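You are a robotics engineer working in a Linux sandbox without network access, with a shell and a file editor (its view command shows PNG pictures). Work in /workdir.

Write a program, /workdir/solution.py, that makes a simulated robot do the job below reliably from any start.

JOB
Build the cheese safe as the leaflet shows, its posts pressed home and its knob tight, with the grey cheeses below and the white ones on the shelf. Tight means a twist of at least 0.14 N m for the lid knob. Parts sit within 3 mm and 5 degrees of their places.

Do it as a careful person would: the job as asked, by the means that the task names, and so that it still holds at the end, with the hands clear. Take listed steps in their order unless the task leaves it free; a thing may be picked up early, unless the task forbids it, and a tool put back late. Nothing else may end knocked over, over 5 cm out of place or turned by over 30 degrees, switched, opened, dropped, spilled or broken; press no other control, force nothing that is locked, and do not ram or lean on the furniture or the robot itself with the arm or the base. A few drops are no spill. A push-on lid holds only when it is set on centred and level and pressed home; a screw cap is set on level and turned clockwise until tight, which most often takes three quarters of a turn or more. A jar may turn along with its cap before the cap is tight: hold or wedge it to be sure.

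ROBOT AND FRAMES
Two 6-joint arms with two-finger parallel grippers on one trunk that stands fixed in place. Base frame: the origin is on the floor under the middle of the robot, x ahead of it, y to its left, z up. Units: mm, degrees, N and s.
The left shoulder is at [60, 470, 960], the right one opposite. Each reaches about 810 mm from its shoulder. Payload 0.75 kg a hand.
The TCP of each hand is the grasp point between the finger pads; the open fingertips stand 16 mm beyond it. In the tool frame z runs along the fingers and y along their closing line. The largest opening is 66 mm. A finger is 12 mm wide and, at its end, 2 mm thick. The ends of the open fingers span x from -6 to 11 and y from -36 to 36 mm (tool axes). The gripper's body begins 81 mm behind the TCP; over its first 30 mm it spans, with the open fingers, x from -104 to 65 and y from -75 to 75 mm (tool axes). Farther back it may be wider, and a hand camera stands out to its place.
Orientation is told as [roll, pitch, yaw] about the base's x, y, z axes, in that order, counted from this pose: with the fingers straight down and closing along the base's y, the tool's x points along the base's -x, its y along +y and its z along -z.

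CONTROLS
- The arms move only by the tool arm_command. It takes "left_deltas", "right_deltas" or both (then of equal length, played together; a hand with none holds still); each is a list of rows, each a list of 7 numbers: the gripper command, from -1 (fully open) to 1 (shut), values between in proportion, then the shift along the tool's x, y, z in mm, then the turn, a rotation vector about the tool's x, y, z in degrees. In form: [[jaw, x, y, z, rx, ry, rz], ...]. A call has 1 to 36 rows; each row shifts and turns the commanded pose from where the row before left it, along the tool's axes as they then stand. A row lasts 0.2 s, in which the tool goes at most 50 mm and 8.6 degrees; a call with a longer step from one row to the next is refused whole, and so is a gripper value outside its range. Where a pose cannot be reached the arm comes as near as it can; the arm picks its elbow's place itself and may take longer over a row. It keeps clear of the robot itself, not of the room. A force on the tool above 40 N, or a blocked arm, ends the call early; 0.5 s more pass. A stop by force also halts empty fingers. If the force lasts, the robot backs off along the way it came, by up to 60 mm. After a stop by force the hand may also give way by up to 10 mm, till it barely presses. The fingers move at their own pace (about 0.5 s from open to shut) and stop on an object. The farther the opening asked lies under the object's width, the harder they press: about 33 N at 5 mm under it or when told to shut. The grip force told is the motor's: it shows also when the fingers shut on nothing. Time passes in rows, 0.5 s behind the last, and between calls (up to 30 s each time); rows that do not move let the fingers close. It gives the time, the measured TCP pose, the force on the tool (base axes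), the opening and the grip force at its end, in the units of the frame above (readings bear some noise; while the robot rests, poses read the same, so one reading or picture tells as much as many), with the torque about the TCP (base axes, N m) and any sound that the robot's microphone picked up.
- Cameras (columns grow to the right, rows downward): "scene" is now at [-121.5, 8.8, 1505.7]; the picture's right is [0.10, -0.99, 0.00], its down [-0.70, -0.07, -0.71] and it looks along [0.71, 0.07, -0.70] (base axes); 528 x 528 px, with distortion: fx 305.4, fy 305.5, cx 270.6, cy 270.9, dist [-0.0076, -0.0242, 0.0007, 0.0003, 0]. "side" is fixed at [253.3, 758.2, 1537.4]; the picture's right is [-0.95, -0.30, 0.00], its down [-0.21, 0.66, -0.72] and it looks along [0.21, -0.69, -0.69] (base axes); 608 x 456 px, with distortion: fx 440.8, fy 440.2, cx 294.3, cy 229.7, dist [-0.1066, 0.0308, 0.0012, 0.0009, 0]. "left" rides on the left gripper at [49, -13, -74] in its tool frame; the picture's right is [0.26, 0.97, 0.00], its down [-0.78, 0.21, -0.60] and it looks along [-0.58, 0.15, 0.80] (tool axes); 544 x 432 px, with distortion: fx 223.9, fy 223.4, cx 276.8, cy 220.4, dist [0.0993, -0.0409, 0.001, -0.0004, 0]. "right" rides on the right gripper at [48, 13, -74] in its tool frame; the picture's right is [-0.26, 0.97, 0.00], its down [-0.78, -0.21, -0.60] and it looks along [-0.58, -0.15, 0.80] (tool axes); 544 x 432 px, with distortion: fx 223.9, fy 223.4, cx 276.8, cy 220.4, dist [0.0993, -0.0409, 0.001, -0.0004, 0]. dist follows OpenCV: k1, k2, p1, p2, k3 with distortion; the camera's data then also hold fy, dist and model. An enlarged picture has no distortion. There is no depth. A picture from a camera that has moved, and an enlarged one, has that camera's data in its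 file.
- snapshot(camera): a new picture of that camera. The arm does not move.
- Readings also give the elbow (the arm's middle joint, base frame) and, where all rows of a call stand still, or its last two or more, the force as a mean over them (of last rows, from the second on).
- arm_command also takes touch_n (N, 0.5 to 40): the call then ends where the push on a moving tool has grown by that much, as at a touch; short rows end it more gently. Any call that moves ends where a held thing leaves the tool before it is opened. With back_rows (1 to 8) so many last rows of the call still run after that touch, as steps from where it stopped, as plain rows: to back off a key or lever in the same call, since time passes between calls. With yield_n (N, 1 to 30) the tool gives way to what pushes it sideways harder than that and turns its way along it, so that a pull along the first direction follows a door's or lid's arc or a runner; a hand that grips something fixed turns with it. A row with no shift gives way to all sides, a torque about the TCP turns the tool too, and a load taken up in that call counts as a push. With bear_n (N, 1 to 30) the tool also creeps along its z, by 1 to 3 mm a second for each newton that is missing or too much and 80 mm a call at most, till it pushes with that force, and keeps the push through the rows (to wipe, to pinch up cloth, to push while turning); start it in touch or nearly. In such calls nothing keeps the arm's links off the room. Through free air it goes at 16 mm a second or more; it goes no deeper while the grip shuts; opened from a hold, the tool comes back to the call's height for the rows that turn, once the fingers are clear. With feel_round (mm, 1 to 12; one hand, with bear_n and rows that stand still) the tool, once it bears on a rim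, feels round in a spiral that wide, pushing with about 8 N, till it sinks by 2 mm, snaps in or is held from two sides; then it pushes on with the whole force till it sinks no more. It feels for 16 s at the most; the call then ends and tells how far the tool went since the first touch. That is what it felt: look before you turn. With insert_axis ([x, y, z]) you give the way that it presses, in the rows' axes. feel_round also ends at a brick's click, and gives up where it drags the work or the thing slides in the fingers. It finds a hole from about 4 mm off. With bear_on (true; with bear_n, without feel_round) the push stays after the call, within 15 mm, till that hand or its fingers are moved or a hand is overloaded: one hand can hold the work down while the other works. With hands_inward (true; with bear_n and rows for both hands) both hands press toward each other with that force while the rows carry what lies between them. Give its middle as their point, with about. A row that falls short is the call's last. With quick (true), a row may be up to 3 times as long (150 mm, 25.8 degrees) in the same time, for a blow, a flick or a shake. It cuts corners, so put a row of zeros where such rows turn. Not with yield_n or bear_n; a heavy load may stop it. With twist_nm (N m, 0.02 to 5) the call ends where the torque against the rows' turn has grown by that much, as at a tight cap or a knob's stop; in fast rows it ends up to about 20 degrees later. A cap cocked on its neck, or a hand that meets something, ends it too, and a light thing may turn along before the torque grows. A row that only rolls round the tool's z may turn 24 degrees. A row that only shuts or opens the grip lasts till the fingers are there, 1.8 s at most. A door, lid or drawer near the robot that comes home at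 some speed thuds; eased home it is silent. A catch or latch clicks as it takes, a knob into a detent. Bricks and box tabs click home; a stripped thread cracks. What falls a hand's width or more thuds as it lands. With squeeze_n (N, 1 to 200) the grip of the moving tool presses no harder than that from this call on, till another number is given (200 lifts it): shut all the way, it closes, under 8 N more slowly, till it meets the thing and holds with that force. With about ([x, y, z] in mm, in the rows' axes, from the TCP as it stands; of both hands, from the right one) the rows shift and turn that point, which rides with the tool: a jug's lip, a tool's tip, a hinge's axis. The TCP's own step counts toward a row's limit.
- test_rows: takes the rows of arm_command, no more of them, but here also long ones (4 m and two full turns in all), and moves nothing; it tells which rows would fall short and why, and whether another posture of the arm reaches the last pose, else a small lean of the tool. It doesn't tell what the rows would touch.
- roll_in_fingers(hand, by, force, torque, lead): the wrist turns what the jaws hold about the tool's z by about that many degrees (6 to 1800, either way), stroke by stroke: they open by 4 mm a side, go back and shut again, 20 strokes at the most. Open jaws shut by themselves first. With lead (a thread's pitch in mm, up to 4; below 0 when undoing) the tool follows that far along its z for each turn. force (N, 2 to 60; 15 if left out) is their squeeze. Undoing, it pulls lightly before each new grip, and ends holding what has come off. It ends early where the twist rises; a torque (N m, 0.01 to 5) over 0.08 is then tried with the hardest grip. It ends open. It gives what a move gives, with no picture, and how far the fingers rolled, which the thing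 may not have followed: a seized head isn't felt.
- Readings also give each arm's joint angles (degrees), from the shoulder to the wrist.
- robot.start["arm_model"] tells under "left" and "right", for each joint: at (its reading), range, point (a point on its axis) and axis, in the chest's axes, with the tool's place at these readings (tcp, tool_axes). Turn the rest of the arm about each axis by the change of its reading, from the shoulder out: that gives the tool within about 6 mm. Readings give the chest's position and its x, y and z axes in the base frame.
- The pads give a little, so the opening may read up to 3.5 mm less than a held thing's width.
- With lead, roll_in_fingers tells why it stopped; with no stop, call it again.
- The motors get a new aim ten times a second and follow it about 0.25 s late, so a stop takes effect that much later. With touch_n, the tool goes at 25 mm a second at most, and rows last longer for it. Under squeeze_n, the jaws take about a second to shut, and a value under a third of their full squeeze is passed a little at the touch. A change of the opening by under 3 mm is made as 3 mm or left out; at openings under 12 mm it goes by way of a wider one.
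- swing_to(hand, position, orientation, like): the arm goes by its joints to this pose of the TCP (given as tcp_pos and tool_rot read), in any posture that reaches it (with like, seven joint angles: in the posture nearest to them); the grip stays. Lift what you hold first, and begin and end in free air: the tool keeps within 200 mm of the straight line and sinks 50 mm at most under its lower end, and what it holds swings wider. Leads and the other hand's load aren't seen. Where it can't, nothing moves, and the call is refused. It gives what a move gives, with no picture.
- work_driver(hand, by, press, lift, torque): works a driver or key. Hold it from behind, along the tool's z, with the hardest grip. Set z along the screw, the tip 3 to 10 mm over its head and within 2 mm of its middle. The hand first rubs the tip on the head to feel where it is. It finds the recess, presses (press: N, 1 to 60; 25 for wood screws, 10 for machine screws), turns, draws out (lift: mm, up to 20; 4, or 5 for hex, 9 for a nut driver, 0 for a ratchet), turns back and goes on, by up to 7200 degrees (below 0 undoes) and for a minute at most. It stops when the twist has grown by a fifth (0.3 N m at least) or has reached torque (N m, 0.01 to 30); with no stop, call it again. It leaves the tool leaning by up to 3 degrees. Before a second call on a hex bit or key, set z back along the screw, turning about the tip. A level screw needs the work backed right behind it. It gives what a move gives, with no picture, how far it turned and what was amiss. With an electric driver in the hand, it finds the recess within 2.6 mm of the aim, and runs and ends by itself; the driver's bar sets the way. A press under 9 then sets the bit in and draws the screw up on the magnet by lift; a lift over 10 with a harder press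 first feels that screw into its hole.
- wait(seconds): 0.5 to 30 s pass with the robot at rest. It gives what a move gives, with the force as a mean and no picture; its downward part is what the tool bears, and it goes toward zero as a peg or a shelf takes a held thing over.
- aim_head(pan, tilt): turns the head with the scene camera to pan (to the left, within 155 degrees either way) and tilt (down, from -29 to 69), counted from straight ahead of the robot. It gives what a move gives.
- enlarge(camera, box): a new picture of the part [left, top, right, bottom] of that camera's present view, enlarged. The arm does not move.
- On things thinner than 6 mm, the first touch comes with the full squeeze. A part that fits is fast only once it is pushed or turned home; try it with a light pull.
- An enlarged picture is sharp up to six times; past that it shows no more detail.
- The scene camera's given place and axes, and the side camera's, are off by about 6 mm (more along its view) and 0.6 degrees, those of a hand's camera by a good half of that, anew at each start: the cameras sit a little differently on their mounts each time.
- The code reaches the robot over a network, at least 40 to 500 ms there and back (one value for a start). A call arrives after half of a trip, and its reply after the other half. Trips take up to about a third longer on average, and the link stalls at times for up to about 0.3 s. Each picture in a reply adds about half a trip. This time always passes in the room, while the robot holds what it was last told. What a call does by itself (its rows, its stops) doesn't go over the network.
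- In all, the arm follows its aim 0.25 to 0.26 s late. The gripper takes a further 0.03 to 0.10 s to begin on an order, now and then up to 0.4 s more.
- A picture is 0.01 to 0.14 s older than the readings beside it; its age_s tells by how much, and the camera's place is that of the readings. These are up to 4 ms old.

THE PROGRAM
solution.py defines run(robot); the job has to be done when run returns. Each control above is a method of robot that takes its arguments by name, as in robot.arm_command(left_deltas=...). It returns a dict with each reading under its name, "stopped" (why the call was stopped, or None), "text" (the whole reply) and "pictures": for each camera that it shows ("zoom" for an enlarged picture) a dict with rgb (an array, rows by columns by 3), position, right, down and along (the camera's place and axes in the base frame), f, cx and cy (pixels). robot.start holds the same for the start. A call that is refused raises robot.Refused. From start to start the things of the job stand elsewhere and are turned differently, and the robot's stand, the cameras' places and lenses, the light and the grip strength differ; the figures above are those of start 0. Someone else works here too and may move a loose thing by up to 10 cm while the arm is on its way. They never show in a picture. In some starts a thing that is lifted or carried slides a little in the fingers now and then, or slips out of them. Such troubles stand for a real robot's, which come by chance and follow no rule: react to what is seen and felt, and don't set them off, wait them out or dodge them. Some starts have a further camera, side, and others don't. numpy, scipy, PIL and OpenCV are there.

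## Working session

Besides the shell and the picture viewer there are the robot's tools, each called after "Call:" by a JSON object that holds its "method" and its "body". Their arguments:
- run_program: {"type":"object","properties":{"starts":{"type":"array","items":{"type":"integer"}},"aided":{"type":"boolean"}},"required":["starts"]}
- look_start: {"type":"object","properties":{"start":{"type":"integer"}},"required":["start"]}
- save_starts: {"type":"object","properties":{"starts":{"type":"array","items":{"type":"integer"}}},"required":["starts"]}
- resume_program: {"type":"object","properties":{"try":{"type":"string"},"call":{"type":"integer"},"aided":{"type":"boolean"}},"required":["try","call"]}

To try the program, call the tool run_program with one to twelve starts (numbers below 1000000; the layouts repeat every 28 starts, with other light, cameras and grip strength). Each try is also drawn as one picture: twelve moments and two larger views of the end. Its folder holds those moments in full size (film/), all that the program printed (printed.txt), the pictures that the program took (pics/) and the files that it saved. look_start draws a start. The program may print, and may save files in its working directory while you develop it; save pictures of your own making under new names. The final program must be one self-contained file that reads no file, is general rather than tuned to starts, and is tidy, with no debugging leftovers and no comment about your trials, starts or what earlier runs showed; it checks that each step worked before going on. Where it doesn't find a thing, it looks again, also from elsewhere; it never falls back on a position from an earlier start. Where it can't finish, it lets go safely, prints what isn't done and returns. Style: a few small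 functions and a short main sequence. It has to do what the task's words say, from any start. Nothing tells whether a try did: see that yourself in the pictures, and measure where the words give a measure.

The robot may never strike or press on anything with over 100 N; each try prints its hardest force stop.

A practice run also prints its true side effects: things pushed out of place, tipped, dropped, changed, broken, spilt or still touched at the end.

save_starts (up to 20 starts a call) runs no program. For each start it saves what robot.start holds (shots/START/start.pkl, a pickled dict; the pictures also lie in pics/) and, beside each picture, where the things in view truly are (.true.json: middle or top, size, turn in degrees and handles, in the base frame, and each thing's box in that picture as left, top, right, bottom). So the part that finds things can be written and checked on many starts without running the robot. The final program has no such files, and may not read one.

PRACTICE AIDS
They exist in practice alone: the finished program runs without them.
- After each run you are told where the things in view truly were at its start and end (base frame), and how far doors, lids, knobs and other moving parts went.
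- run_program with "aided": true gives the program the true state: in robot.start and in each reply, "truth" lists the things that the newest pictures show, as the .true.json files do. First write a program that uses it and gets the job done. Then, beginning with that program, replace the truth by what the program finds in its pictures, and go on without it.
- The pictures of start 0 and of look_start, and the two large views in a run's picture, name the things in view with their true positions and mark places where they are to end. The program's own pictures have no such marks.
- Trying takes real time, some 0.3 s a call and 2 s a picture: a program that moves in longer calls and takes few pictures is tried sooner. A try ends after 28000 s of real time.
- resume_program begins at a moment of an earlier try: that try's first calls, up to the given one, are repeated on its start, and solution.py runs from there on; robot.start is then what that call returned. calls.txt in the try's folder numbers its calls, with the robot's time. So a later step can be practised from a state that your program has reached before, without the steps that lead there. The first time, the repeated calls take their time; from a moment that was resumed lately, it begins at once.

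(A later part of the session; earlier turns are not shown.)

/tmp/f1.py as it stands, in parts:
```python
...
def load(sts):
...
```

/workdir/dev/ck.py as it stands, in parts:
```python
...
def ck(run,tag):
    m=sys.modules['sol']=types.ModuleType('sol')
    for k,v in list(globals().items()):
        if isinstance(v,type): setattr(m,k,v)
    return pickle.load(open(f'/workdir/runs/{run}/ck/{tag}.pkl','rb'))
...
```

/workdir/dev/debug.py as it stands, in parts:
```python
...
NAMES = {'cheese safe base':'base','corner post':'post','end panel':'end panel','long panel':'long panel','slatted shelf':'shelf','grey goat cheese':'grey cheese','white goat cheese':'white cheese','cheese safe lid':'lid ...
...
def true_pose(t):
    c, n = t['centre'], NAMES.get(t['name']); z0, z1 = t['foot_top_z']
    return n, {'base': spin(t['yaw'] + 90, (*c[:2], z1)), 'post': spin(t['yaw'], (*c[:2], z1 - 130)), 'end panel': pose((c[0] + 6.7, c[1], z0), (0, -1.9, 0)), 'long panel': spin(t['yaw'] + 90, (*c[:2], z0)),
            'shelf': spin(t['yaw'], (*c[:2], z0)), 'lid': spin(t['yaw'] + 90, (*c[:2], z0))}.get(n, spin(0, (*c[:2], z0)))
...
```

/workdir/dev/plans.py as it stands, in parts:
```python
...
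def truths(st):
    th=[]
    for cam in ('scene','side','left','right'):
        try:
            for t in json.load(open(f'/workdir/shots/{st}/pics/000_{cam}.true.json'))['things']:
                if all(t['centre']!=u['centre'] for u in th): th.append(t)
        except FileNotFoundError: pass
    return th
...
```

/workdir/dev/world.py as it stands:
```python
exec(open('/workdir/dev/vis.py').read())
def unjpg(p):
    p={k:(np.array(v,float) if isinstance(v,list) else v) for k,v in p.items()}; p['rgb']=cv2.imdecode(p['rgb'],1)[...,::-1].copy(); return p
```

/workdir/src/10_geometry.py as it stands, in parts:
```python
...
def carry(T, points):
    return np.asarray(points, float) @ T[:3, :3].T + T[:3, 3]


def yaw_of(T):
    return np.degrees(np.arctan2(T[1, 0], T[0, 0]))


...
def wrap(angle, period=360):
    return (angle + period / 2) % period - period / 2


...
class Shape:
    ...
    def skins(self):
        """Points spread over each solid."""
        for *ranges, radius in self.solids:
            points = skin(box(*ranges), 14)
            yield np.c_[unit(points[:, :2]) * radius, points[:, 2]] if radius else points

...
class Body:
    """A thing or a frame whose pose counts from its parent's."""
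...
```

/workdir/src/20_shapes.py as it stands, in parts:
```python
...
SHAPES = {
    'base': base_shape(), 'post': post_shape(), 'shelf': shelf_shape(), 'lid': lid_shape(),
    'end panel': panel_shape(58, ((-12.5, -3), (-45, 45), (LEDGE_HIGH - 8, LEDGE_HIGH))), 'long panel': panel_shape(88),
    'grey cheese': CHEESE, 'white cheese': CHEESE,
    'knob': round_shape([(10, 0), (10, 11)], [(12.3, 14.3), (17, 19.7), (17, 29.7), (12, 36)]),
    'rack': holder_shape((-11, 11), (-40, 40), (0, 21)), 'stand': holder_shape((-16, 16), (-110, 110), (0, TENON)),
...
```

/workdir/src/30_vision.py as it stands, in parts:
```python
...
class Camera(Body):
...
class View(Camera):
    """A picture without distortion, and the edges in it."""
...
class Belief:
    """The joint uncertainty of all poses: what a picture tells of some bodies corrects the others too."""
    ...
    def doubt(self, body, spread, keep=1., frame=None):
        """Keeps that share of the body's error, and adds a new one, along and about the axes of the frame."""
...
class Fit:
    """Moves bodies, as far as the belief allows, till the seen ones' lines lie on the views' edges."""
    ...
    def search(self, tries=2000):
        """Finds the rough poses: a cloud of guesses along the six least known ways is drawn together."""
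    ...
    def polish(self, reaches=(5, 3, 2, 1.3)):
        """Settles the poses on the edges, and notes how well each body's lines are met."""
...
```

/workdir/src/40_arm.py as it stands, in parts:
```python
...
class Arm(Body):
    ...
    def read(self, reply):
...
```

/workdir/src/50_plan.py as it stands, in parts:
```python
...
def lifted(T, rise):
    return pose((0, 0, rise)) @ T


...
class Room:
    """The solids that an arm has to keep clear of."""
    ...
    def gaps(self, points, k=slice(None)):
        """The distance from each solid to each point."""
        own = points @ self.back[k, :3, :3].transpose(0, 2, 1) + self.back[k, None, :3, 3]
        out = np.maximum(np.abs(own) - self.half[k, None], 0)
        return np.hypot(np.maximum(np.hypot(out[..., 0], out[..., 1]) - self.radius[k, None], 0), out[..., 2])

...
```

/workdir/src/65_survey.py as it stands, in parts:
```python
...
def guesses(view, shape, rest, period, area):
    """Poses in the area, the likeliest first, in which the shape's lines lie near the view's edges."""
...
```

```bash
cd /workdir; cat dev/debug.py dev/exp.py dev/ck.py dev/plans.py dev/ed.py; cat /tmp/t.py
```

```text
# ================================================================ dev only
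import pickle, time, os, warnings, traceback
warnings.filterwarnings('ignore')
np.set_printoptions(precision=2, suppress=True, linewidth=220)
LOG = []
NAMES = {'cheese safe base':'base','corner post':'post','end panel':'end panel','long panel':'long panel','slatted shelf':'shelf','grey goat cheese':'grey cheese','white goat cheese':'white cheese','cheese safe lid':'lid','lid knob':'knob'}
class Spy:
    Refused = None
    def __init__(s, robot):
        s.r, s.start, s.n, s.truth, s.last, s.Refused, s.pics = robot, robot.start, 0, robot.start.get('truth'), robot.start, robot.Refused, 0
    def __getattr__(s, k):
        if k.startswith('__') or k == 'r': raise AttributeError(k)
        def call(**a):
            s.n += 1
            r = getattr(s.r, k)(**a)
            if r.get('truth'): s.truth = r['truth']
            if 'clock' in r: s.last = r
            if k == 'enlarge': s.pics += 1
            extra = [l for l in r['text'].split('\n') if k != 'enlarge' and not l.startswith(('clock', 'left_', 'right_', 'chest', 'head pan', 'truth', 'left joints', 'right joints', 'taken'))]
            if extra or r.get('stopped'): log('TEXT', k, r.get('stopped'), [e[:200] for e in extra], repr(r.get('heard')))
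            return r
        return call
    def __getstate__(s): return dict(n=s.n, truth=s.truth, last={k: v for k, v in s.last.items() if k != 'pictures'}, pics=s.pics)
SPY = None
def log(*a):
    with open('log.txt', 'a') as f: print('%4d %6.1f' % (SPY.n, SPY.last['clock']) if SPY else '', *a, file=f)
def overlay(fit, view):
    s = 2
    im = cv2.resize(view.rgb[..., ::-1].copy(), None, fx=s, fy=s, interpolation=cv2.INTER_CUBIC) if getattr(view, 'im', None) is None else view.im
    for m, h in fit.met.items():
        if m.view is view:
            for p, ok in zip(view.project(carry(m.body.pose, m.own))[0], h):
                cv2.circle(im, tuple(int(x) for x in np.clip((p + .5) * s - .5, -999, 9999) * 16), 20, (255, 0, 0) if ok else (0, 0, 255), -1, cv2.LINE_AA, 4)
    view.im = im
    os.makedirs('ov', exist_ok=True)
    cv2.imwrite('ov/%04d.jpg' % view.n, im, [1, 80])
_view = View.__init__
def view_init(s, *a): _view(s, *a); s.n = SPY.n if SPY else 0
View.__init__ = view_init
_polish = Fit.polish
def polish(s, *a, **k):
    _polish(s, *a, **k)
    per = ' '.join('%s:%d/%.2f' % (b.name[:5], *s.count(b)) for b in s.seen if s.count(b)[0])
    sh = s.shift.reshape(-1, 6)
    big = ' '.join('%s(%.1f,%.1f)' % (b.name[:5], np.linalg.norm(x[:3]), np.linalg.norm(x[3:])) for b, x in zip(s.free, sh) if np.abs(x * (1, 1, 1, 2, 2, 2)).max() > .5)
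    log('  fit', [v.name[0] + '%d' % v.f for v in s.views], per, '|', big, '| chi %.0f' % (s.shift @ np.linalg.solve(s.prior, s.shift) if len(sh) else 0))
    for v in s.views: overlay(s, v)
    return s
Fit.polish = polish
_follow = Arm.follow
MOVES = []
def follow(s, path, *a, **k):
    q0, c0, t0, tr = s.q.copy(), s.chain.joints(s.command, s.q), SPY.last['clock'], s.trim.copy()
    _follow(s, path, *a, **k)
    MOVES.append(dict(n=SPY.n, side=s.name, q0=q0, c0=c0, q1=s.q.copy(), c1=s.chain.joints(s.command, s.q), way=s.way, moved=s.moved, trim=tr, k=k, a=a, len=len(path), F=s.force, dt=SPY.last['clock'] - t0,
        want=s.chain.joints(path[-1] @ inverse(s.hand.local), s.q) - s.offsets, load=s.load and s.load.name))
    h = s.hand.pose
    log('  move', s.name[0], len(path), 'at', h[:3, 3].round(1), 'err', h[:3, 3] - path[-1][:3, 3], step_of(h @ inverse(path[-1]))[3:], 'F', s.force, 'op', s.opening, a or '', k or '')
Arm.follow = follow
def true_pose(t):
    c, n = t['centre'], NAMES.get(t['name']); z0, z1 = t['foot_top_z']
    return n, {'base': spin(t['yaw'] + 90, (*c[:2], z1)), 'post': spin(t['yaw'], (*c[:2], z1 - 130)), 'end panel': pose((c[0] + 6.7, c[1], z0), (0, -1.9, 0)), 'long panel': spin(t['yaw'] + 90, (*c[:2], z0)),
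            'shelf': spin(t['yaw'], (*c[:2], z0)), 'lid': spin(t['yaw'] + 90, (*c[:2], z0))}.get(n, spin(0, (*c[:2], z0)))
def cheat(bench):
    bench.table.local = pose((0, 0, 784)); bench.belief.doubt(bench.table, (0, 0, 3, 0, 0, 0))
    for arm in bench.arms: arm.sync()
    for arm in bench.arms: arm.follow(route(arm, Room([Body('t', SHAPES['table'], pose((0, 0, 930)))]), PARK))
    SPY.snapshot(camera='scene')
    for t in SPY.truth:
        n, T = true_pose(t)
        if n:
            b = bench.add(n, pose((0, 0, -784)) @ T, bench.table, STANDING * (1, 1, 1, 1, 20 if 'panel' in n else 1, 1))
            if 'panel' in n: bench.add('rack', spin(0, (*b.at[:2], 0)), bench.table)
    bench.add('stand', spin(0, (*np.mean([p.at[:2] for p in bench.named('post')], 0), 0)), bench.table)
    bench.match([keep_panorama(bench, 'start')], bench.things)
def report(bench, tag=''):
    log('STATE', tag, 'offs', *[a.offsets for a in bench.arms], 'cam', *[step_of(inverse(a.mount) @ a.camera.local) for a in bench.arms], 'eye', step_of(bench.eye.local), 'table', bench.table.at[2].round(1))
def register():
    import sys, types
    m = sys.modules['sol'] = types.ModuleType('sol')
    for k, v in list(globals().items()):
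        if isinstance(v, type) and v.__module__ in (__name__, 'sol', 'builtins') and k[0].isupper(): v.__module__ = 'sol'; setattr(m, k, v)
def save(bench, tag):
    os.makedirs('ck', exist_ok=True); pickle.dump(bench, open('ck/%s.pkl' % tag, 'wb')); log('CHECKPOINT', tag, 'call', SPY.n)
def begin(robot, ck=None):
    global SPY
    SPY = Spy(robot); register()
    if ck is None: return Bench(SPY)
    bench = pickle.load(open(ck, 'rb'))
    SPY.n = bench.robot.__dict__['n']; bench.robot = SPY
    for a in bench.arms: a.robot = SPY
    for a in bench.arms: a.read(robot.start if 'left_joint angles' in robot.start else SPY.wait(seconds=.5))
    for t in bench.things: t.shape = SHAPES[t.name]
    return bench
_match = Bench.match
def match(s, views, seen, *a):
    out = _match(s, views, seen, *a)
    os.makedirs('views', exist_ok=True)
    for v in views:
        bodies = s.things + [p for a in s.arms for p in (a.hand, *a.fingers)]
        pickle.dump(dict(name=v.name, rgb=cv2.imencode('.jpg', v.rgb[..., ::-1], [1, 97])[1], f=v.f, cx=v.centre[0], cy=v.centre[1], T=v.pose, bodies=[(b.name, b.pose, b.parent.name) for b in bodies], truth=SPY.truth), open('views/%04d.pkl' % v.n, 'wb'))
    return out
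Bench.match = match
def truth(*names): log('TRUTH', [(NAMES[t['name']], *t['centre'], t['tilt'], t['yaw']) for t in SPY.truth or [] if NAMES.get(t['name']) in names])
def finish():
    pickle.dump(MOVES, open('moves.pkl', 'wb'))
def traced(name, after=None):
    fn = globals()[name]
    def wrapper(*a, **k):
        log('>', name); t = time.time()
        out = fn(*a, **k)
        if after: after(out, *a)
        return out
    globals()[name] = wrapper
def rel(plan): return step_of(inverse(plan.place.pose) @ plan.thing.pose)
def told(p, *a):
    T, U = p.thing.pose @ p.pick, p.place.pose @ p.grip
    log('PLAN', p.thing.name, p.arm.name, 'final' if p.final else 'RELAY', 'cost %.1f' % p.cost, 'grip', p.grip[:3, 3], 'tilt %.0f' % (180 - lean_of(T)), 'roll', 180 * int(T[2, 0] > 0), 'head', *['%.0f' % np.degrees(np.arctan2(X[1, 2], X[0, 2])) for X in (T, U)], 'spare', *['%.0f' % p.arm.chain.spare(X) for X in (T, U)], 'slide %.0f' % p.slide)
traced('choose', told)
for _n in ('line_up', 'sink'): traced(_n, lambda out, *a: (log('REL', out, a[2:], rel(a[1])), near_truth(a[1])))
def near_truth(plan):
    c = carry(plan.thing.pose, plan.thing.shape.bounds.mean(0)); ts = [t for t in SPY.truth or [] if NAMES.get(t['name']) == plan.thing.name]; tb = [t for t in SPY.truth or [] if NAMES.get(t['name']) == 'base']
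    if ts and tb:
        t = min(ts, key=lambda t: np.linalg.norm(t['centre'] - c)); B = plan.place.line()[-2].pose
        log('   TRUE in base', carry(inverse(true_pose(tb[0])[1]), t['centre']).round(1), 'tilt', t['tilt'], 'yaw', wrap(t['yaw'] - tb[0]['yaw'], 90), '| believed', carry(inverse(B), c).round(1), '| base', tb[0]['centre'], tb[0]['yaw'], B[:3, 3].round(1))
traced('leave', lambda out, bench, plan: (log('LEFT', plan.thing.name, out), truth('base', plan.thing.name)))
for _n in ('grasp', 'press', 'put_in'): traced(_n)
def keep_panorama(bench, tag):
    v = bench.panorama(); os.makedirs('pano', exist_ok=True); SPY.snapshot(camera='scene')
    pickle.dump(dict(name='scene', rgb=cv2.imencode('.png', v.rgb[..., ::-1])[1], f=v.f, cx=v.centre[0], cy=v.centre[1], T=v.pose, head=bench.head.pose, truth=SPY.truth, bodies=[(b.name, b.pose, b.parent.name) for b in bench.things]), open('pano/%s.pkl' % tag, 'wb'))
    return v
def recover(bench, trouble):
    log('TROUBLE', trouble, traceback.format_exc()[-600:])
    if any(arm.load for arm in bench.arms) or 'not where' not in str(trouble):
        raise RuntimeError(trouble)
    for arm in bench.arms:
        if arm.hand.at[2] < 900: arm.glide(lifted(arm.hand.pose, 50))
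    bench.park(*bench.arms)
    keep_panorama(bench, 'moved%d' % SPY.n)
    moved = 0
    for t in SPY.truth:
        n, T = true_pose(t)
        same = bench.named(n)
        if n and n != 'end panel' and all(np.linalg.norm((b.at - T[:3, 3])[:2]) > 6 for b in same):
            others = [true_pose(u)[1][:2, 3] for u in SPY.truth if NAMES.get(u['name']) == n]
            b = max(same, key=lambda b: min(np.linalg.norm(b.at[:2] - o) for o in others))
            log('MOVED', n, b.at, T[:3, 3]); moved += 1
            bench.hand_over(b, bench.table, STANDING * 2, pose((0, 0, -784)) @ T)
    if not moved: raise RuntimeError(trouble)
def steps(bench):
    base = bench.base
    for k, corner in enumerate(CORNERS): yield 'post%d' % k, lambda: mount(bench, 'post', pose(corner), base)
    yield 'near', lambda: draw_near(bench)
    for y in (-DISC_Y, DISC_Y): yield 'grey%d' % (y > 0), lambda: mount(bench, 'grey cheese', pose((0, y, 0)), base)
    for s in (1, -1): yield 'end%d' % (s < 0), lambda: mount(bench, 'end panel', spin(90 * s, (0, POST_Y * s, 0)), base)
    yield 'shelf', lambda: mount(bench, 'shelf', spin(90, (0, 0, LEDGE_HIGH)), base)
    shelf, = bench.named('shelf')
    for y in (-DISC_Y, DISC_Y): yield 'white%d' % (y > 0), lambda: mount(bench, 'white cheese', pose((y * np.sign(shelf.local[1, 0]), 0, SHELF_THICK)), shelf)
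    for x in (POST_X, -POST_X): yield 'long%d' % (x < 0), lambda: mount(bench, 'long panel', pose((x, 0, 0)), base)
    yield 'lid', lambda: mount(bench, 'lid', pose((0, 0, POST_HIGH - LID_UNDER)), base)
    yield 'knob', lambda: mount(bench, 'knob', pose((0, 0, LID_TOP + THREAD)), *bench.named('lid'))
    yield 'tight', lambda: tighten(bench)
RESUME = ('020_start3', 'lid')
def run(robot):
    bench = begin(robot, RESUME and '/workdir/runs/%s/ck/%s.pkl' % RESUME)
    tag = 'start'
    try:
        if not RESUME:
            cheat(bench); report(bench)
            for arm in bench.arms:
                bench.calibrate(arm); report(bench); bench.park(arm)
            save(bench, 'cal')
        if RESUME and RESUME[1] == 'lid': bench.named('lid')[0].local[2, 3] = 122
        skip = RESUME and RESUME[1] != 'cal'
        for tag, step in steps(bench):
            if not skip:
                log('STEP', tag); step(); report(bench); save(bench, tag)
            elif tag == RESUME[1]: skip = False
        bench.park(*bench.arms); keep_panorama(bench, 'end')
    except Exception as e:
        log(traceback.format_exc()); print(tag, repr(e)[:80])
    finish()
# loads a checkpoint offline: b = ck('017_start6','grey0')
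exec(open('/workdir/dev/plans.py').read().split("if __name__")[0])
import types
class Spy:
    pass
def log(*a): pass
def ck(run,tag):
    m=sys.modules['sol']=types.ModuleType('sol')
    for k,v in list(globals().items()):
        if isinstance(v,type): setattr(m,k,v)
    return pickle.load(open(f'/workdir/runs/{run}/ck/{tag}.pkl','rb'))
def loadview(run,n):
    d=pickle.load(open(f'/workdir/runs/{run}/views/{n:04d}.pkl','rb'))
    d['rgb']=cv2.imdecode(d['rgb'],1)[...,::-1].copy()
    v=View(d,Camera(d['name'],d,d['T'],None)); sh={**SHAPES,'hand':GRIPPER}
    return v,[Body(nm,sh[nm],T) for nm,T,p in d['bodies'] if nm in sh],[p for nm,T,p in d['bodies'] if nm in sh]
exec(open('/workdir/dev/world.py').read())
exec(open('/workdir/dev/debug.py').read().split('class Spy')[0])
_d=open('/workdir/dev/debug.py').read(); exec(_d[_d.index('def true_pose'):_d.index('def cheat')])
def truths(st):
    th=[]
    for cam in ('scene','side','left','right'):
        try:
            for t in json.load(open(f'/workdir/shots/{st}/pics/000_{cam}.true.json'))['things']:
                if all(t['centre']!=u['centre'] for u in th): th.append(t)
        except FileNotFoundError: pass
    return th
class FakeRobot:
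    def __init__(s,st): s.start=pickle.load(open(f'/workdir/shots/{st}/start.pkl','rb'))
def fake(st):
    bench=Bench(FakeRobot(st)); bench.table.local=pose((0,0,784))
    for t in truths(st):
        n,T=true_pose(t)
        if n:
            if 'cheese' in n: T[2,3]=784
            b=bench.add(n,pose((0,0,-784))@T,bench.table,STANDING)
            if 'panel' in n: bench.add('rack',spin(0,(*b.at[:2],0)),bench.table)
    bench.add('stand',spin(0,(*np.mean([p.at[:2] for p in bench.named('post')],0),0)),bench.table)
    for a in bench.arms: a.stand_at(a.chain.tool(PARK))
    return bench
def tell(p,t):
    if not hasattr(p,'arm'): return print('  ',p.thing.name,'NONE','%.1fs'%t)
    T,U=p.thing.pose@p.pick,lifted(p.place.pose@p.grip,p.slide)
    print('  ',p.thing.name,p.arm.name[0],'cost %.1f'%p.cost,'grip',p.grip[:3,3].round(),'tilt %.0f'%(180-lean_of(T)),'roll',180*int(T[2,0]>0),'head',*['%.0f'%np.degrees(np.arctan2(X[1,2],X[0,2])) for X in (T,U)],'spare',*['%.0f'%p.arm.chain.spare(X) for X in (T,U,lifted(U,p.kind.rim+HOVER-p.slide))],'slide %.0f'%p.slide,'%.1fs'%t)
def study(st,posts=False,way=42):
    b=fake(st); base=b.base; print('start',st,'y0',base.at[1],len(b.things))
    def do(name,local,parent):
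        t=time.time(); T=[x for x in b.named(name) if x.parent is b.table]; P=Body(name,SHAPES[name],local,parent); p=choose(b,T,P); tell(p,time.time()-t)
        if not p.final: p.thing.local,p.thing.parent=p.place.local,p.place.parent; p=choose(b,[p.thing],P); print("      then",end=""); tell(p,0)
        p.thing.local,p.thing.parent=local,parent; return p.thing
    for c,p in zip(CORNERS,b.named('post')):
        if posts: do('post',pose(c),base)
        else: p.local,p.parent=pose(c),base
    base.local=pose((-way,0,0))@base.local
    for y in (-45,45): do('grey cheese',pose((0,y,0)),base)
    for s in (1,-1): do('end panel',spin(90*s,(0,95*s,0)),base)
    shelf=do('shelf',spin(90,(0,0,LEDGE_HIGH)),base)
    for y in (-45,45): do('white cheese',pose((y,0,SHELF_THICK)),shelf)
    for x in (65,-65): do('long panel',pose((x,0,0)),base)
    lid=do('lid',pose((0,0,POST_HIGH-LID_UNDER)),base)
    do('knob',pose((0,0,LID_TOP)),lid)
if __name__=='__main__':
    for st in sys.argv[1:]: study(int(st))
def sub(f,a,b,c=1):
    f='/workdir/'+f; s=open(f).read(); assert a in s,(f,a); open(f,'w').write(s.replace(a,b) if c==0 else s.replace(a,b,c))
def span(f,a,b,new):
    f='/workdir/'+f; s=open(f).read(); i=s.index(a); j=s.index(b,i+1) if b else len(s); open(f,'w').write(s[:i]+new+s[j:])
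exec(open('/workdir/dev/ck.py').read())
def loadpano(f):
    d=pickle.load(open(f,'rb')); d['rgb']=cv2.imdecode(d['rgb'],1)[...,::-1].copy()
    return View(d,Camera('scene',d,d['T'],None)),d
for f in sorted(glob.glob('/workdir/pano/*start.pkl'))[:3]:
    v,d=loadpano(f); print(f)
    for name,(count,period,rest) in KIT.items():
        if name=='grey cheese': continue
        t=time.time(); G=guesses(v,SHAPES[name],lifted(rest,780),period,AREA); out=[]
        tr=[true_pose(x)[1] for x in d['truth'] if NAMES.get(x['name'],'').split()[-1:]==name.split()[-1:] and ('panel' not in name or NAMES[x['name']]==name)]
        for s,T in G:
            if all(np.linalg.norm(T[:3,3]-U[:3,3])>15 for _,U in out): out.append((s,T))
            if len(out)>=9: break
        print(' ',name,'%.0fs'%(time.time()-t),' '.join('%.2f%s'%(s,'*' if min(np.linalg.norm((T-U)[:2,3]) for U in tr)<25 else '') for s,T in out),len(tr))
```

```bash
cd /workdir; ls pano runs runs/017*/pano; cat > /tmp/p.py <<'E'
import pickle,cv2,glob,numpy as np
ims=[]
for f in sorted(glob.glob('/workdir/pano/*start.pkl'))[:3]:
    d=pickle.load(open(f,'rb')); ims.append(cv2.imdecode(d['rgb'],1))
cv2.imwrite('/tmp/m.png',np.vstack(ims)); print(ims[0].shape,d['f'])
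E
python3 /tmp/p.py
```

```text
pano:
016_start0_moved207.pkl
016_start0_start.pkl
016_start1_start.pkl
016_start22_start.pkl
016_start2_moved184.pkl
016_start2_start.pkl
016_start3_start.pkl
016_start4_start.pkl
016_start6_start.pkl
016_start7_start.pkl

runs:
003_start0
004_start0
005_start0
006_start0
007_start0
008_start0
008_start1
008_start2
008_start22
008_start3
008_start6
009_start0
009_start1
010_start1
011_start0
012_start0
013_start0
014_start0
015_start2
016_start0
016_start1
016_start2
016_start22
016_start3
016_start4
016_start6
016_start7
017_start0
017_start1
017_start2
017_start22
017_start3
017_start4
017_start6
017_start7
018_start3
019_start3
020_start3
021_start3

runs/017_start0/pano:
start.pkl

runs/017_start1/pano:
start.pkl

runs/017_start2/pano:
start.pkl

runs/017_start22/pano:
start.pkl

runs/017_start3/pano:
start.pkl

runs/017_start4/pano:
start.pkl

runs/017_start6/pano:
start.pkl

runs/017_start7/pano:
start.pkl
(528, 1584, 3) 911.0
```

View /tmp/m.png

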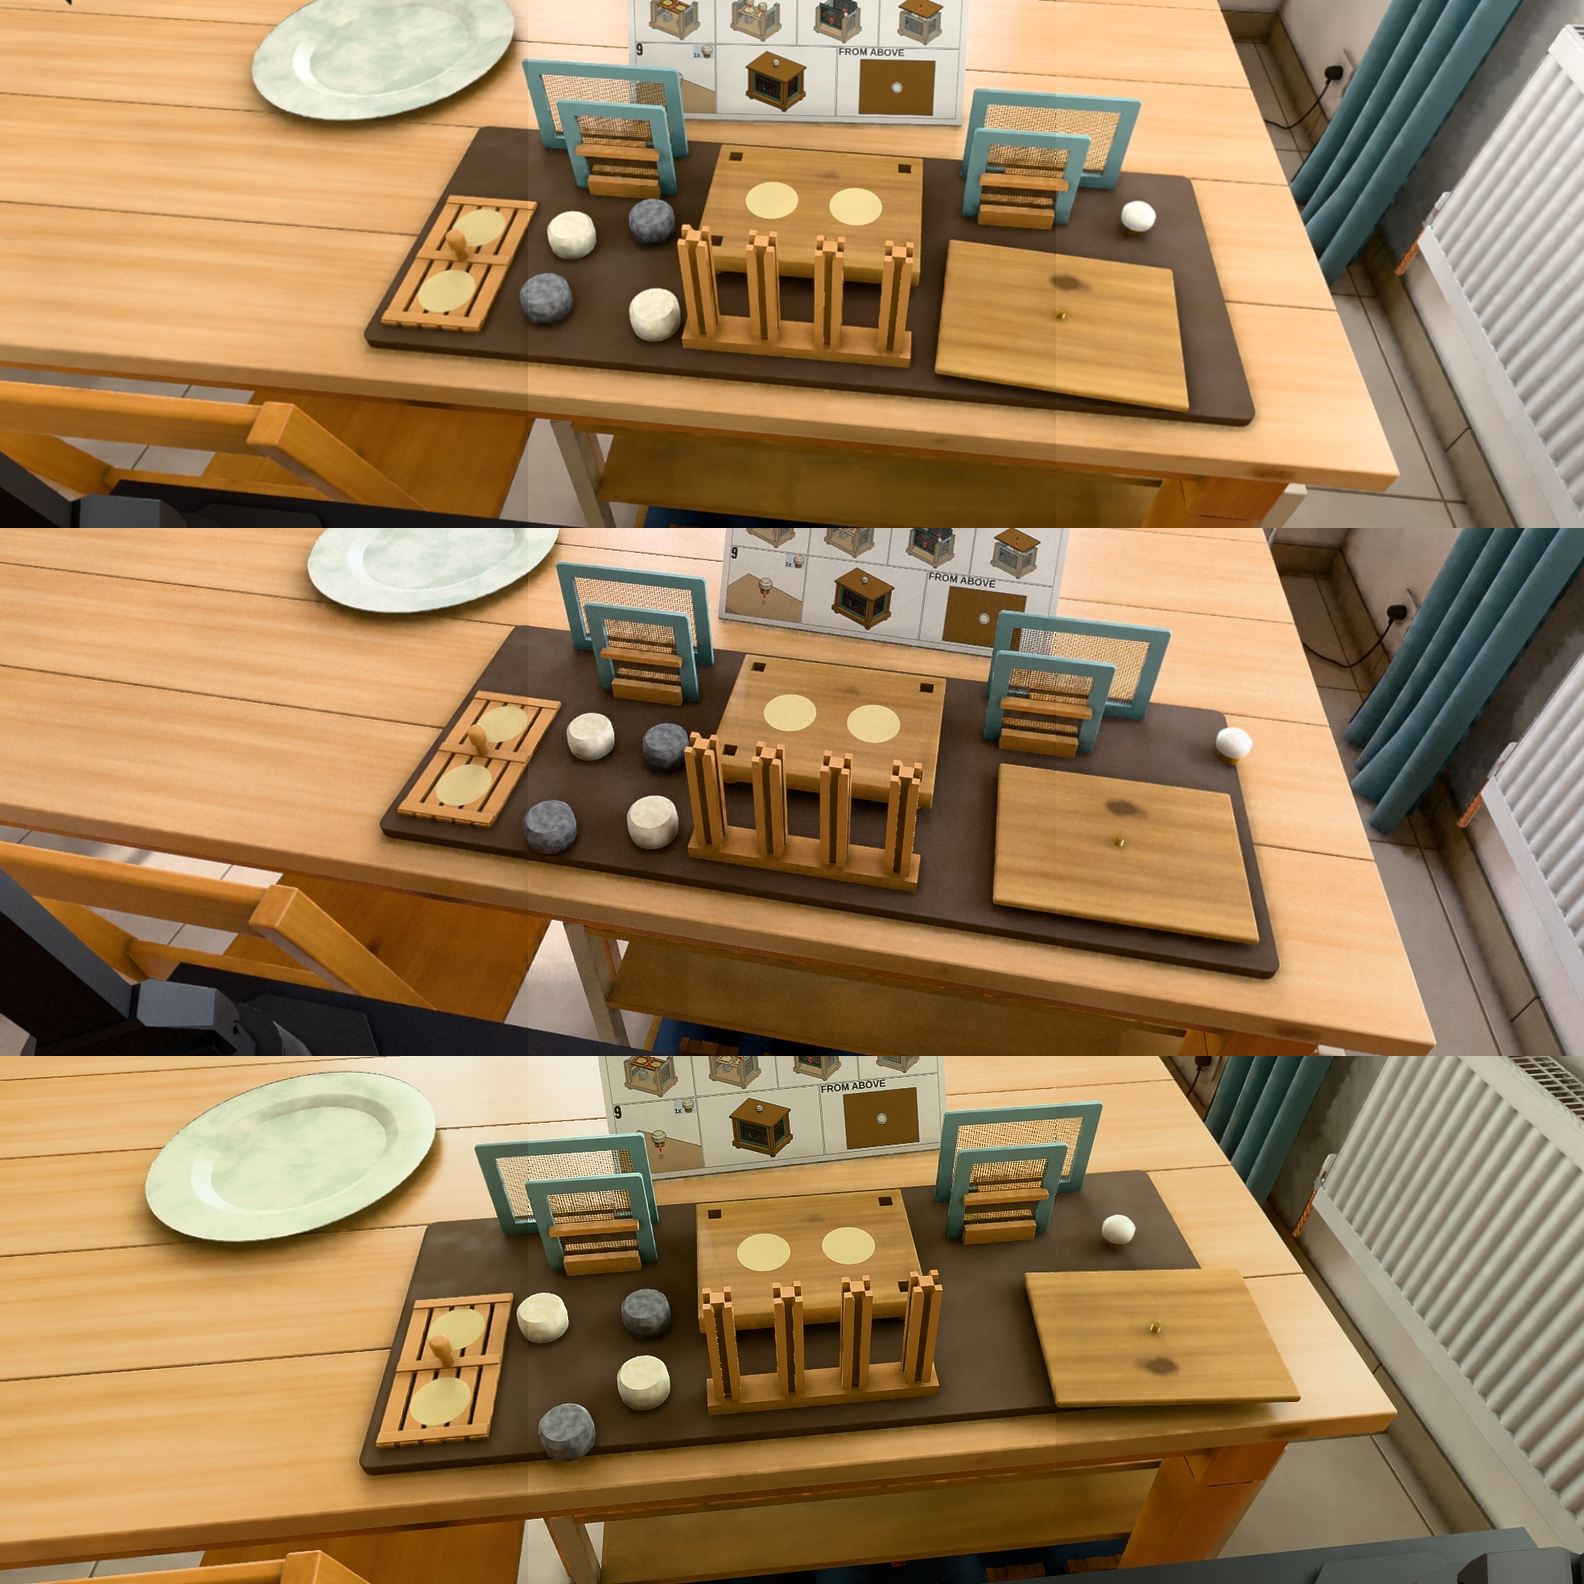

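View /workdir/start0/pics/000_scene.png

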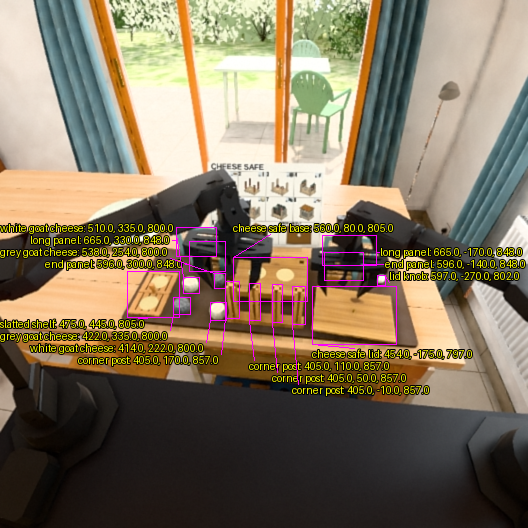

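```bash
cd /workdir; cat > /tmp/t.py <<'E'
exec(open('/workdir/dev/ck.py').read())
def loadpano(f):
    d=pickle.load(open(f,'rb')); d['rgb']=cv2.imdecode(d['rgb'],1)[...,::-1].copy()
    return View(d,Camera('scene',d,d['T'],None)),d
CELL=220
def inside(shape,T,things):
    return things and (Room(things).gaps(carry(T,np.vstack(list(shape.skins())))).min(0)==0).mean()>.03
for f in sorted(glob.glob('/workdir/pano/*start.pkl'))[int(sys.argv[1])::2][:2]:
    v,d=loadpano(f); print(f); things=[]
    for name,(count,period,rest) in KIT.items():
        if name=='grey cheese': continue
        if 'cheese' in name: count=4
        shape=SHAPES[name]
        t=time.time(); G=guesses(v,shape,lifted(rest,780),period,AREA); out=[]; t1=time.time()-t
        tr=[true_pose(x)[1] for x in d['truth'] if NAMES.get(x['name'],'').split()[-1:]==name.split()[-1:] and ('panel' not in name or NAMES[x['name']]==name)]
        tried=[]
        for s,T in G:
            c=carry(T,shape.bounds.mean(0))
            if any(np.linalg.norm(T[:3,3]-U[:3,3])<12 and abs(wrap(yaw_of(T)-yaw_of(U),period or 1))<12 for U in tried) or inside(shape,T,things): continue
            tried.append(T)
            body,bel=Body(name,shape,T),Belief(); bel.doubt(body,(4,4,3,1,1,4))
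            fit=Fit([v],[body],things,bel).search(600).polish(); n,sh=fit.count(body)
            out.append((sh*n/(n+8),n,len(tried),body))
            if len(tried)>=(60 if 'panel' in name else 25): break
        out.sort(key=lambda o:-o[0]); txt=[]; k=0
        for s,n,r,b in out:
            if not inside(shape,b.pose,things):
                txt.append('%.2f/%d#%d%s'%(s,n,r,'*' if min(np.linalg.norm((b.pose-U)[:2,3]) for U in tr)<25 else '')); k+=1
                if k<=count: things.append(b)
                if k>count+2: break
        print(' ',name,'%.0f+%.0fs'%(t1,time.time()-t-t1),*txt)
E
export OMP_NUM_THREADS=1; (python3 /tmp/t.py 0 > /tmp/a.txt &  python3 /tmp/t.py 1 > /tmp/b.txt; wait); cat /tmp/a.txt /tmp/b.txt
```

```text
/workdir/pano/016_start0_start.pkl
  base 4+1s 0.76/186#1* 0.53/220#3 0.51/170#6 0.44/151#7
  lid 3+0s 0.91/125#2* 0.71/97#3 0.65/114#8 0.63/98#16
  shelf 9+1s 0.84/220#1* 0.41/174#9 0.40/189#12 0.39/220#15
  post 0+0s 0.83/101#22 0.79/89#3* 0.79/111#25 0.72/80#6* 0.68/72#11* 0.63/78#4* 0.62/78#1*
  end panel 4+1s 0.86/69#52 0.81/121#53* 0.75/147#13* 0.74/113#4* 0.70/116#36*
  long panel 3+1s 0.85/65#45 0.80/147#4* 0.76/114#19* 0.73/120#47* 0.66/131#22
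  white cheese 0+0s 0.78/29#1* 0.73/25#2* 0.65/29#3* 0.44/28#4* 0.31/27#5 0.29/27#6 0.29/13#17
  knob 0+0s 0.62/24#1* 0.32/20#14 0.29/23#11 0.28/24#12
/workdir/pano/016_start22_start.pkl
  base 4+1s 0.79/177#1* 0.50/210#19 0.48/220#13 0.47/180#23
  lid 4+0s 0.86/119#1* 0.71/118#2 0.64/152#21 0.60/106#12
  shelf 9+1s 0.84/220#7* 0.47/151#8 0.46/119#14 0.41/183#17
  post 0+0s 0.79/93#1* 0.74/78#4* 0.74/81#23 0.74/73#2* 0.67/75#5* 0.67/84#9* 0.59/90#22
  end panel 4+1s 0.73/123#4* 0.72/113#15* 0.71/157#43* 0.67/140#29 0.66/62#60
  long panel 3+1s 0.87/113#2* 0.83/108#1 0.75/94#45 0.72/100#18 0.61/105#30*
  white cheese 0+0s 0.79/30#1* 0.79/30#2* 0.53/28#3* 0.41/24#4 0.33/25#11 0.31/24#7 0.31/28#6
  knob 0+0s 0.57/22#1 0.42/25#2 0.31/18#4 0.30/22#10
/workdir/pano/016_start1_start.pkl
  base 4+1s 0.76/189#1* 0.44/157#15 0.43/220#8 0.42/163#14
  lid 3+0s 0.91/131#4* 0.64/96#6 0.59/98#13 0.56/132#24
  shelf 9+1s 0.84/220#12* 0.46/220#23 0.44/197#17 0.42/220#24
  post 0+0s 0.75/94#3* 0.72/90#2* 0.69/86#1* 0.58/25#16 0.47/120#20 0.45/72#12 0.39/76#17
  end panel 4+1s 0.84/68#51 0.78/131#41* 0.71/146#11* 0.70/113#5* 0.64/69#2
  long panel 2+1s 0.83/118#4* 0.81/143#8* 0.80/66#1 0.72/63#34 0.71/71#3
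  white cheese 0+0s 0.80/32#3* 0.78/28#2* 0.76/26#1* 0.41/14#5 0.37/27#18 0.36/25#6 0.36/31#9
  knob 0+0s 0.57/22#1* 0.31/21#3 0.27/25#7 0.27/18#13
/workdir/pano/016_start2_start.pkl
  base 4+0s 0.76/190#1* 0.57/214#20 0.45/154#4 0.45/164#3
  lid 4+0s 0.90/123#1* 0.69/96#7 0.67/114#2 0.63/134#4
  shelf 9+1s 0.83/220#12* 0.48/100#23 0.48/113#13 0.39/177#14
  post 0+0s 0.86/108#16 0.80/118#18 0.79/94#1* 0.71/90#12* 0.68/83#3* 0.67/81#17* 0.64/81#6*
  end panel 4+1s 0.85/70#31 0.81/77#44 0.76/122#13* 0.76/153#23* 0.75/155#4*
  long panel 3+1s 0.83/141#29* 0.79/149#8* 0.77/155#14* 0.76/81#18 0.75/149#11
  white cheese 0+0s 0.78/28#1* 0.78/28#2* 0.62/31#4* 0.53/26#3* 0.48/19#5 0.41/29#8 0.37/27#15
  knob 0+0s 0.59/24#1* 0.34/21#12 0.30/25#22 0.30/22#4
```

```bash
cd /workdir; cat > /tmp/p.py <<'E'
import pickle,cv2,glob,numpy as np
ims=[]
for st in range(28):
    s=pickle.load(open(f'/workdir/shots/{st}/start.pkl','rb'))['pictures']['scene']
    p=np.array([520,40,800.])-s['position']; u=s['cx']+s['f']*(p@s['right'])/(p@s['along']); v=s['cy']+s['f']*(p@s['down'])/(p@s['along'])
    im=np.pad(s['rgb'],((100,100),(100,100),(0,0)))[int(v)+100-80:int(v)+100+70,int(u)+100-190:int(u)+100+190,::-1].copy()
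    cv2.putText(im,str(st),(2,12),0,.45,(0,0,255),1); ims.append(im)
cv2.imwrite('/tmp/m.png',np.vstack([np.hstack(ims[k:k+4]) for k in range(0,28,4)]))
E
python3 /tmp/p.py; python3 - <<'E'
exec(open('/workdir/dev/plans.py').read().split("if __name__")[0])
for st in range(28):
    th=truths(st); b=[t for t in th if 'base' in t['name']][0]; y0=b['centre'][1]
    s=pickle.load(open(f'/workdir/shots/{st}/start.pkl','rb'))
    print(st,y0,b['yaw'],'|',*['%s(%d,%d,%d,%d)'%(NAMES[t['name']][:2],t['centre'][0],t['centre'][1]-y0,t['foot_top_z'][0],t['yaw'] if 'lid' in t['name'] or 'shelf' in t['name'] else t['tilt']) for t in th if NAMES.get(t['name']) in('lid','knob','grey cheese','white cheese')],[t['name'] for t in th if t['name'] not in NAMES],np.round(s['pictures']['scene']['position']))
E
```

```text
0 80.0 -90.0 | gr(538,174,784,0) gr(422,255,784,0) wh(414,142,784,0) wh(510,255,784,0) li(454,-255,784,-95) kn(597,-350,784,153) [] [-122.    9. 1506.]
1 130.0 -90.0 | gr(510,170,784,0) gr(387,249,784,0) wh(411,152,784,0) wh(510,255,784,0) li(468,-295,784,-90) kn(620,-422,784,72) [] [-120.   17. 1512.]
2 30.0 -90.0 | gr(499,174,784,0) gr(422,255,784,0) wh(422,170,784,0) wh(510,255,784,0) li(468,-295,784,-90) kn(600,-425,784,153) [] [-126.    2. 1497.]
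3 30.0 -90.0 | gr(510,170,784,0) gr(422,272,784,0) wh(418,206,784,0) wh(510,255,784,0) li(461,-358,784,-87) kn(605,-375,784,180) [] [-117.   -2. 1513.]
4 30.0 -90.0 | gr(535,167,784,0) gr(391,239,784,0) wh(422,170,784,0) wh(510,255,784,0) li(485,-246,784,-88) kn(566,-403,784,100) [] [-116.    5. 1516.]
5 30.0 -90.0 | gr(472,176,784,0) gr(422,255,784,0) wh(349,228,766,29) wh(539,261,784,0) li(468,-295,784,-90) kn(615,-349,784,61) [] [-120.   11. 1509.]
6 -20.0 -90.0 | gr(510,170,784,0) gr(443,257,784,0) wh(412,153,784,0) wh(510,255,784,0) li(459,-376,784,-100) kn(595,-428,784,90) [] [-131.   -9. 1493.]
7 30.0 -90.0 | gr(510,170,784,0) gr(452,261,784,0) wh(422,170,784,0) wh(532,239,784,0) li(468,-295,784,-90) kn(605,-375,784,180) [] [-115.    6. 1519.]
8 30.0 -90.0 | gr(543,163,784,0) gr(382,240,784,0) wh(422,170,784,0) wh(535,262,784,0) li(468,-295,784,-90) kn(605,-375,784,180) [] [-120.    3. 1508.]
9 30.0 -90.0 | gr(510,170,784,0) gr(369,263,784,0) wh(390,176,784,0) wh(510,255,784,0) li(424,-306,784,94) kn(586,-314,784,-65) [] [-135.   -1. 1487.]
10 30.0 -90.0 | gr(510,170,784,0) gr(422,255,784,0) wh(422,170,784,0) wh(510,255,784,0) li(445,-292,784,76) kn(594,-315,784,-132) [] [-125.    2. 1499.]
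11 30.0 -90.0 | gr(483,170,784,0) gr(422,255,784,0) wh(382,167,784,0) wh(510,255,784,0) li(440,-325,784,-95) kn(605,-375,784,180) [] [-118.   -5. 1511.]
12 80.0 -90.0 | gr(509,156,784,0) gr(422,255,784,0) wh(390,173,784,0) wh(510,255,784,0) li(465,-397,784,-84) kn(603,-419,784,133) [] [-121.    4. 1505.]
13 30.0 -90.0 | gr(510,170,784,0) gr(403,242,784,0) wh(422,170,784,0) wh(528,258,784,0) li(468,-295,784,-90) kn(602,-343,784,-111) [] [-116.   12. 1518.]
14 80.0 -90.0 | gr(510,170,784,0) gr(382,242,784,0) wh(381,166,784,0) wh(466,249,784,0) li(468,-295,784,-90) kn(595,-358,784,-112) [] [-129.    9. 1488.]
15 30.0 -90.0 | gr(548,186,784,0) gr(369,259,784,0) wh(422,170,784,0) wh(510,255,784,0) li(468,-295,784,-90) kn(605,-313,784,118) [] [-123.    3. 1503.]
16 -20.0 -90.0 | gr(510,170,784,0) gr(387,270,784,0) wh(388,149,784,0) wh(510,255,784,0) li(450,-274,784,-81) kn(615,-373,784,6) [] [-130.    1. 1492.]
17 30.0 -90.0 | gr(510,170,784,0) gr(406,246,784,0) wh(422,170,784,0) wh(510,255,784,0) li(468,-295,784,-90) kn(606,-421,784,40) [] [-114.    4. 1521.]
18 130.0 -90.0 | gr(510,170,784,0) gr(381,252,784,0) wh(422,170,784,0) wh(526,246,784,0) li(465,-401,784,-91) kn(503,-239,784,-172) [] [-128.   11. 1496.]
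19 130.0 -90.0 | gr(510,170,784,0) gr(384,260,784,0) wh(376,187,784,0) wh(510,255,784,0) li(452,-239,784,-180) kn(602,-352,784,162) [] [-132.   16. 1493.]
20 30.0 -90.0 | gr(510,170,784,0) gr(352,269,766,34) wh(438,169,784,0) wh(502,242,784,0) li(445,-389,784,-97) kn(593,-348,784,-114) [] [-123.   -1. 1502.]
21 30.0 -90.0 | gr(531,158,784,0) gr(437,246,784,0) wh(422,170,784,0) wh(538,242,784,0) li(468,-295,784,-90) kn(615,-338,784,73) [] [-128.    4. 1495.]
22 -70.0 -90.0 | gr(510,170,784,0) gr(373,238,784,0) wh(422,170,784,0) wh(516,275,784,0) li(431,-337,784,85) kn(571,-347,784,-69) [] [-121.   -9. 1506.]
23 30.0 -90.0 | gr(510,170,784,0) gr(422,255,784,0) wh(422,170,784,0) wh(495,247,784,0) li(468,-295,784,-90) kn(615,-415,784,68) [] [-118.   -2. 1513.]
24 30.0 -90.0 | gr(545,159,784,0) gr(422,255,784,0) wh(422,170,784,0) wh(493,267,784,0) li(468,-295,784,-90) kn(605,-375,784,180) [] [-121.    0. 1506.]
25 30.0 -90.0 | gr(519,160,784,0) gr(449,256,784,0) wh(381,193,784,0) wh(529,272,784,0) li(468,-295,784,-90) kn(603,-314,784,-87) [] [-116.    6. 1515.]
26 30.0 -90.0 | gr(510,170,784,0) gr(351,242,763,33) wh(372,153,784,0) wh(520,264,784,0) li(468,-295,784,-90) kn(588,-362,784,-3) [] [-126.    2. 1498.]
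27 30.0 -90.0 | gr(548,169,784,0) gr(402,251,784,0) wh(422,170,784,0) wh(510,255,784,0) li(468,-295,784,-90) kn(613,-316,784,-94) [] [-117.   -2. 1513.]
```

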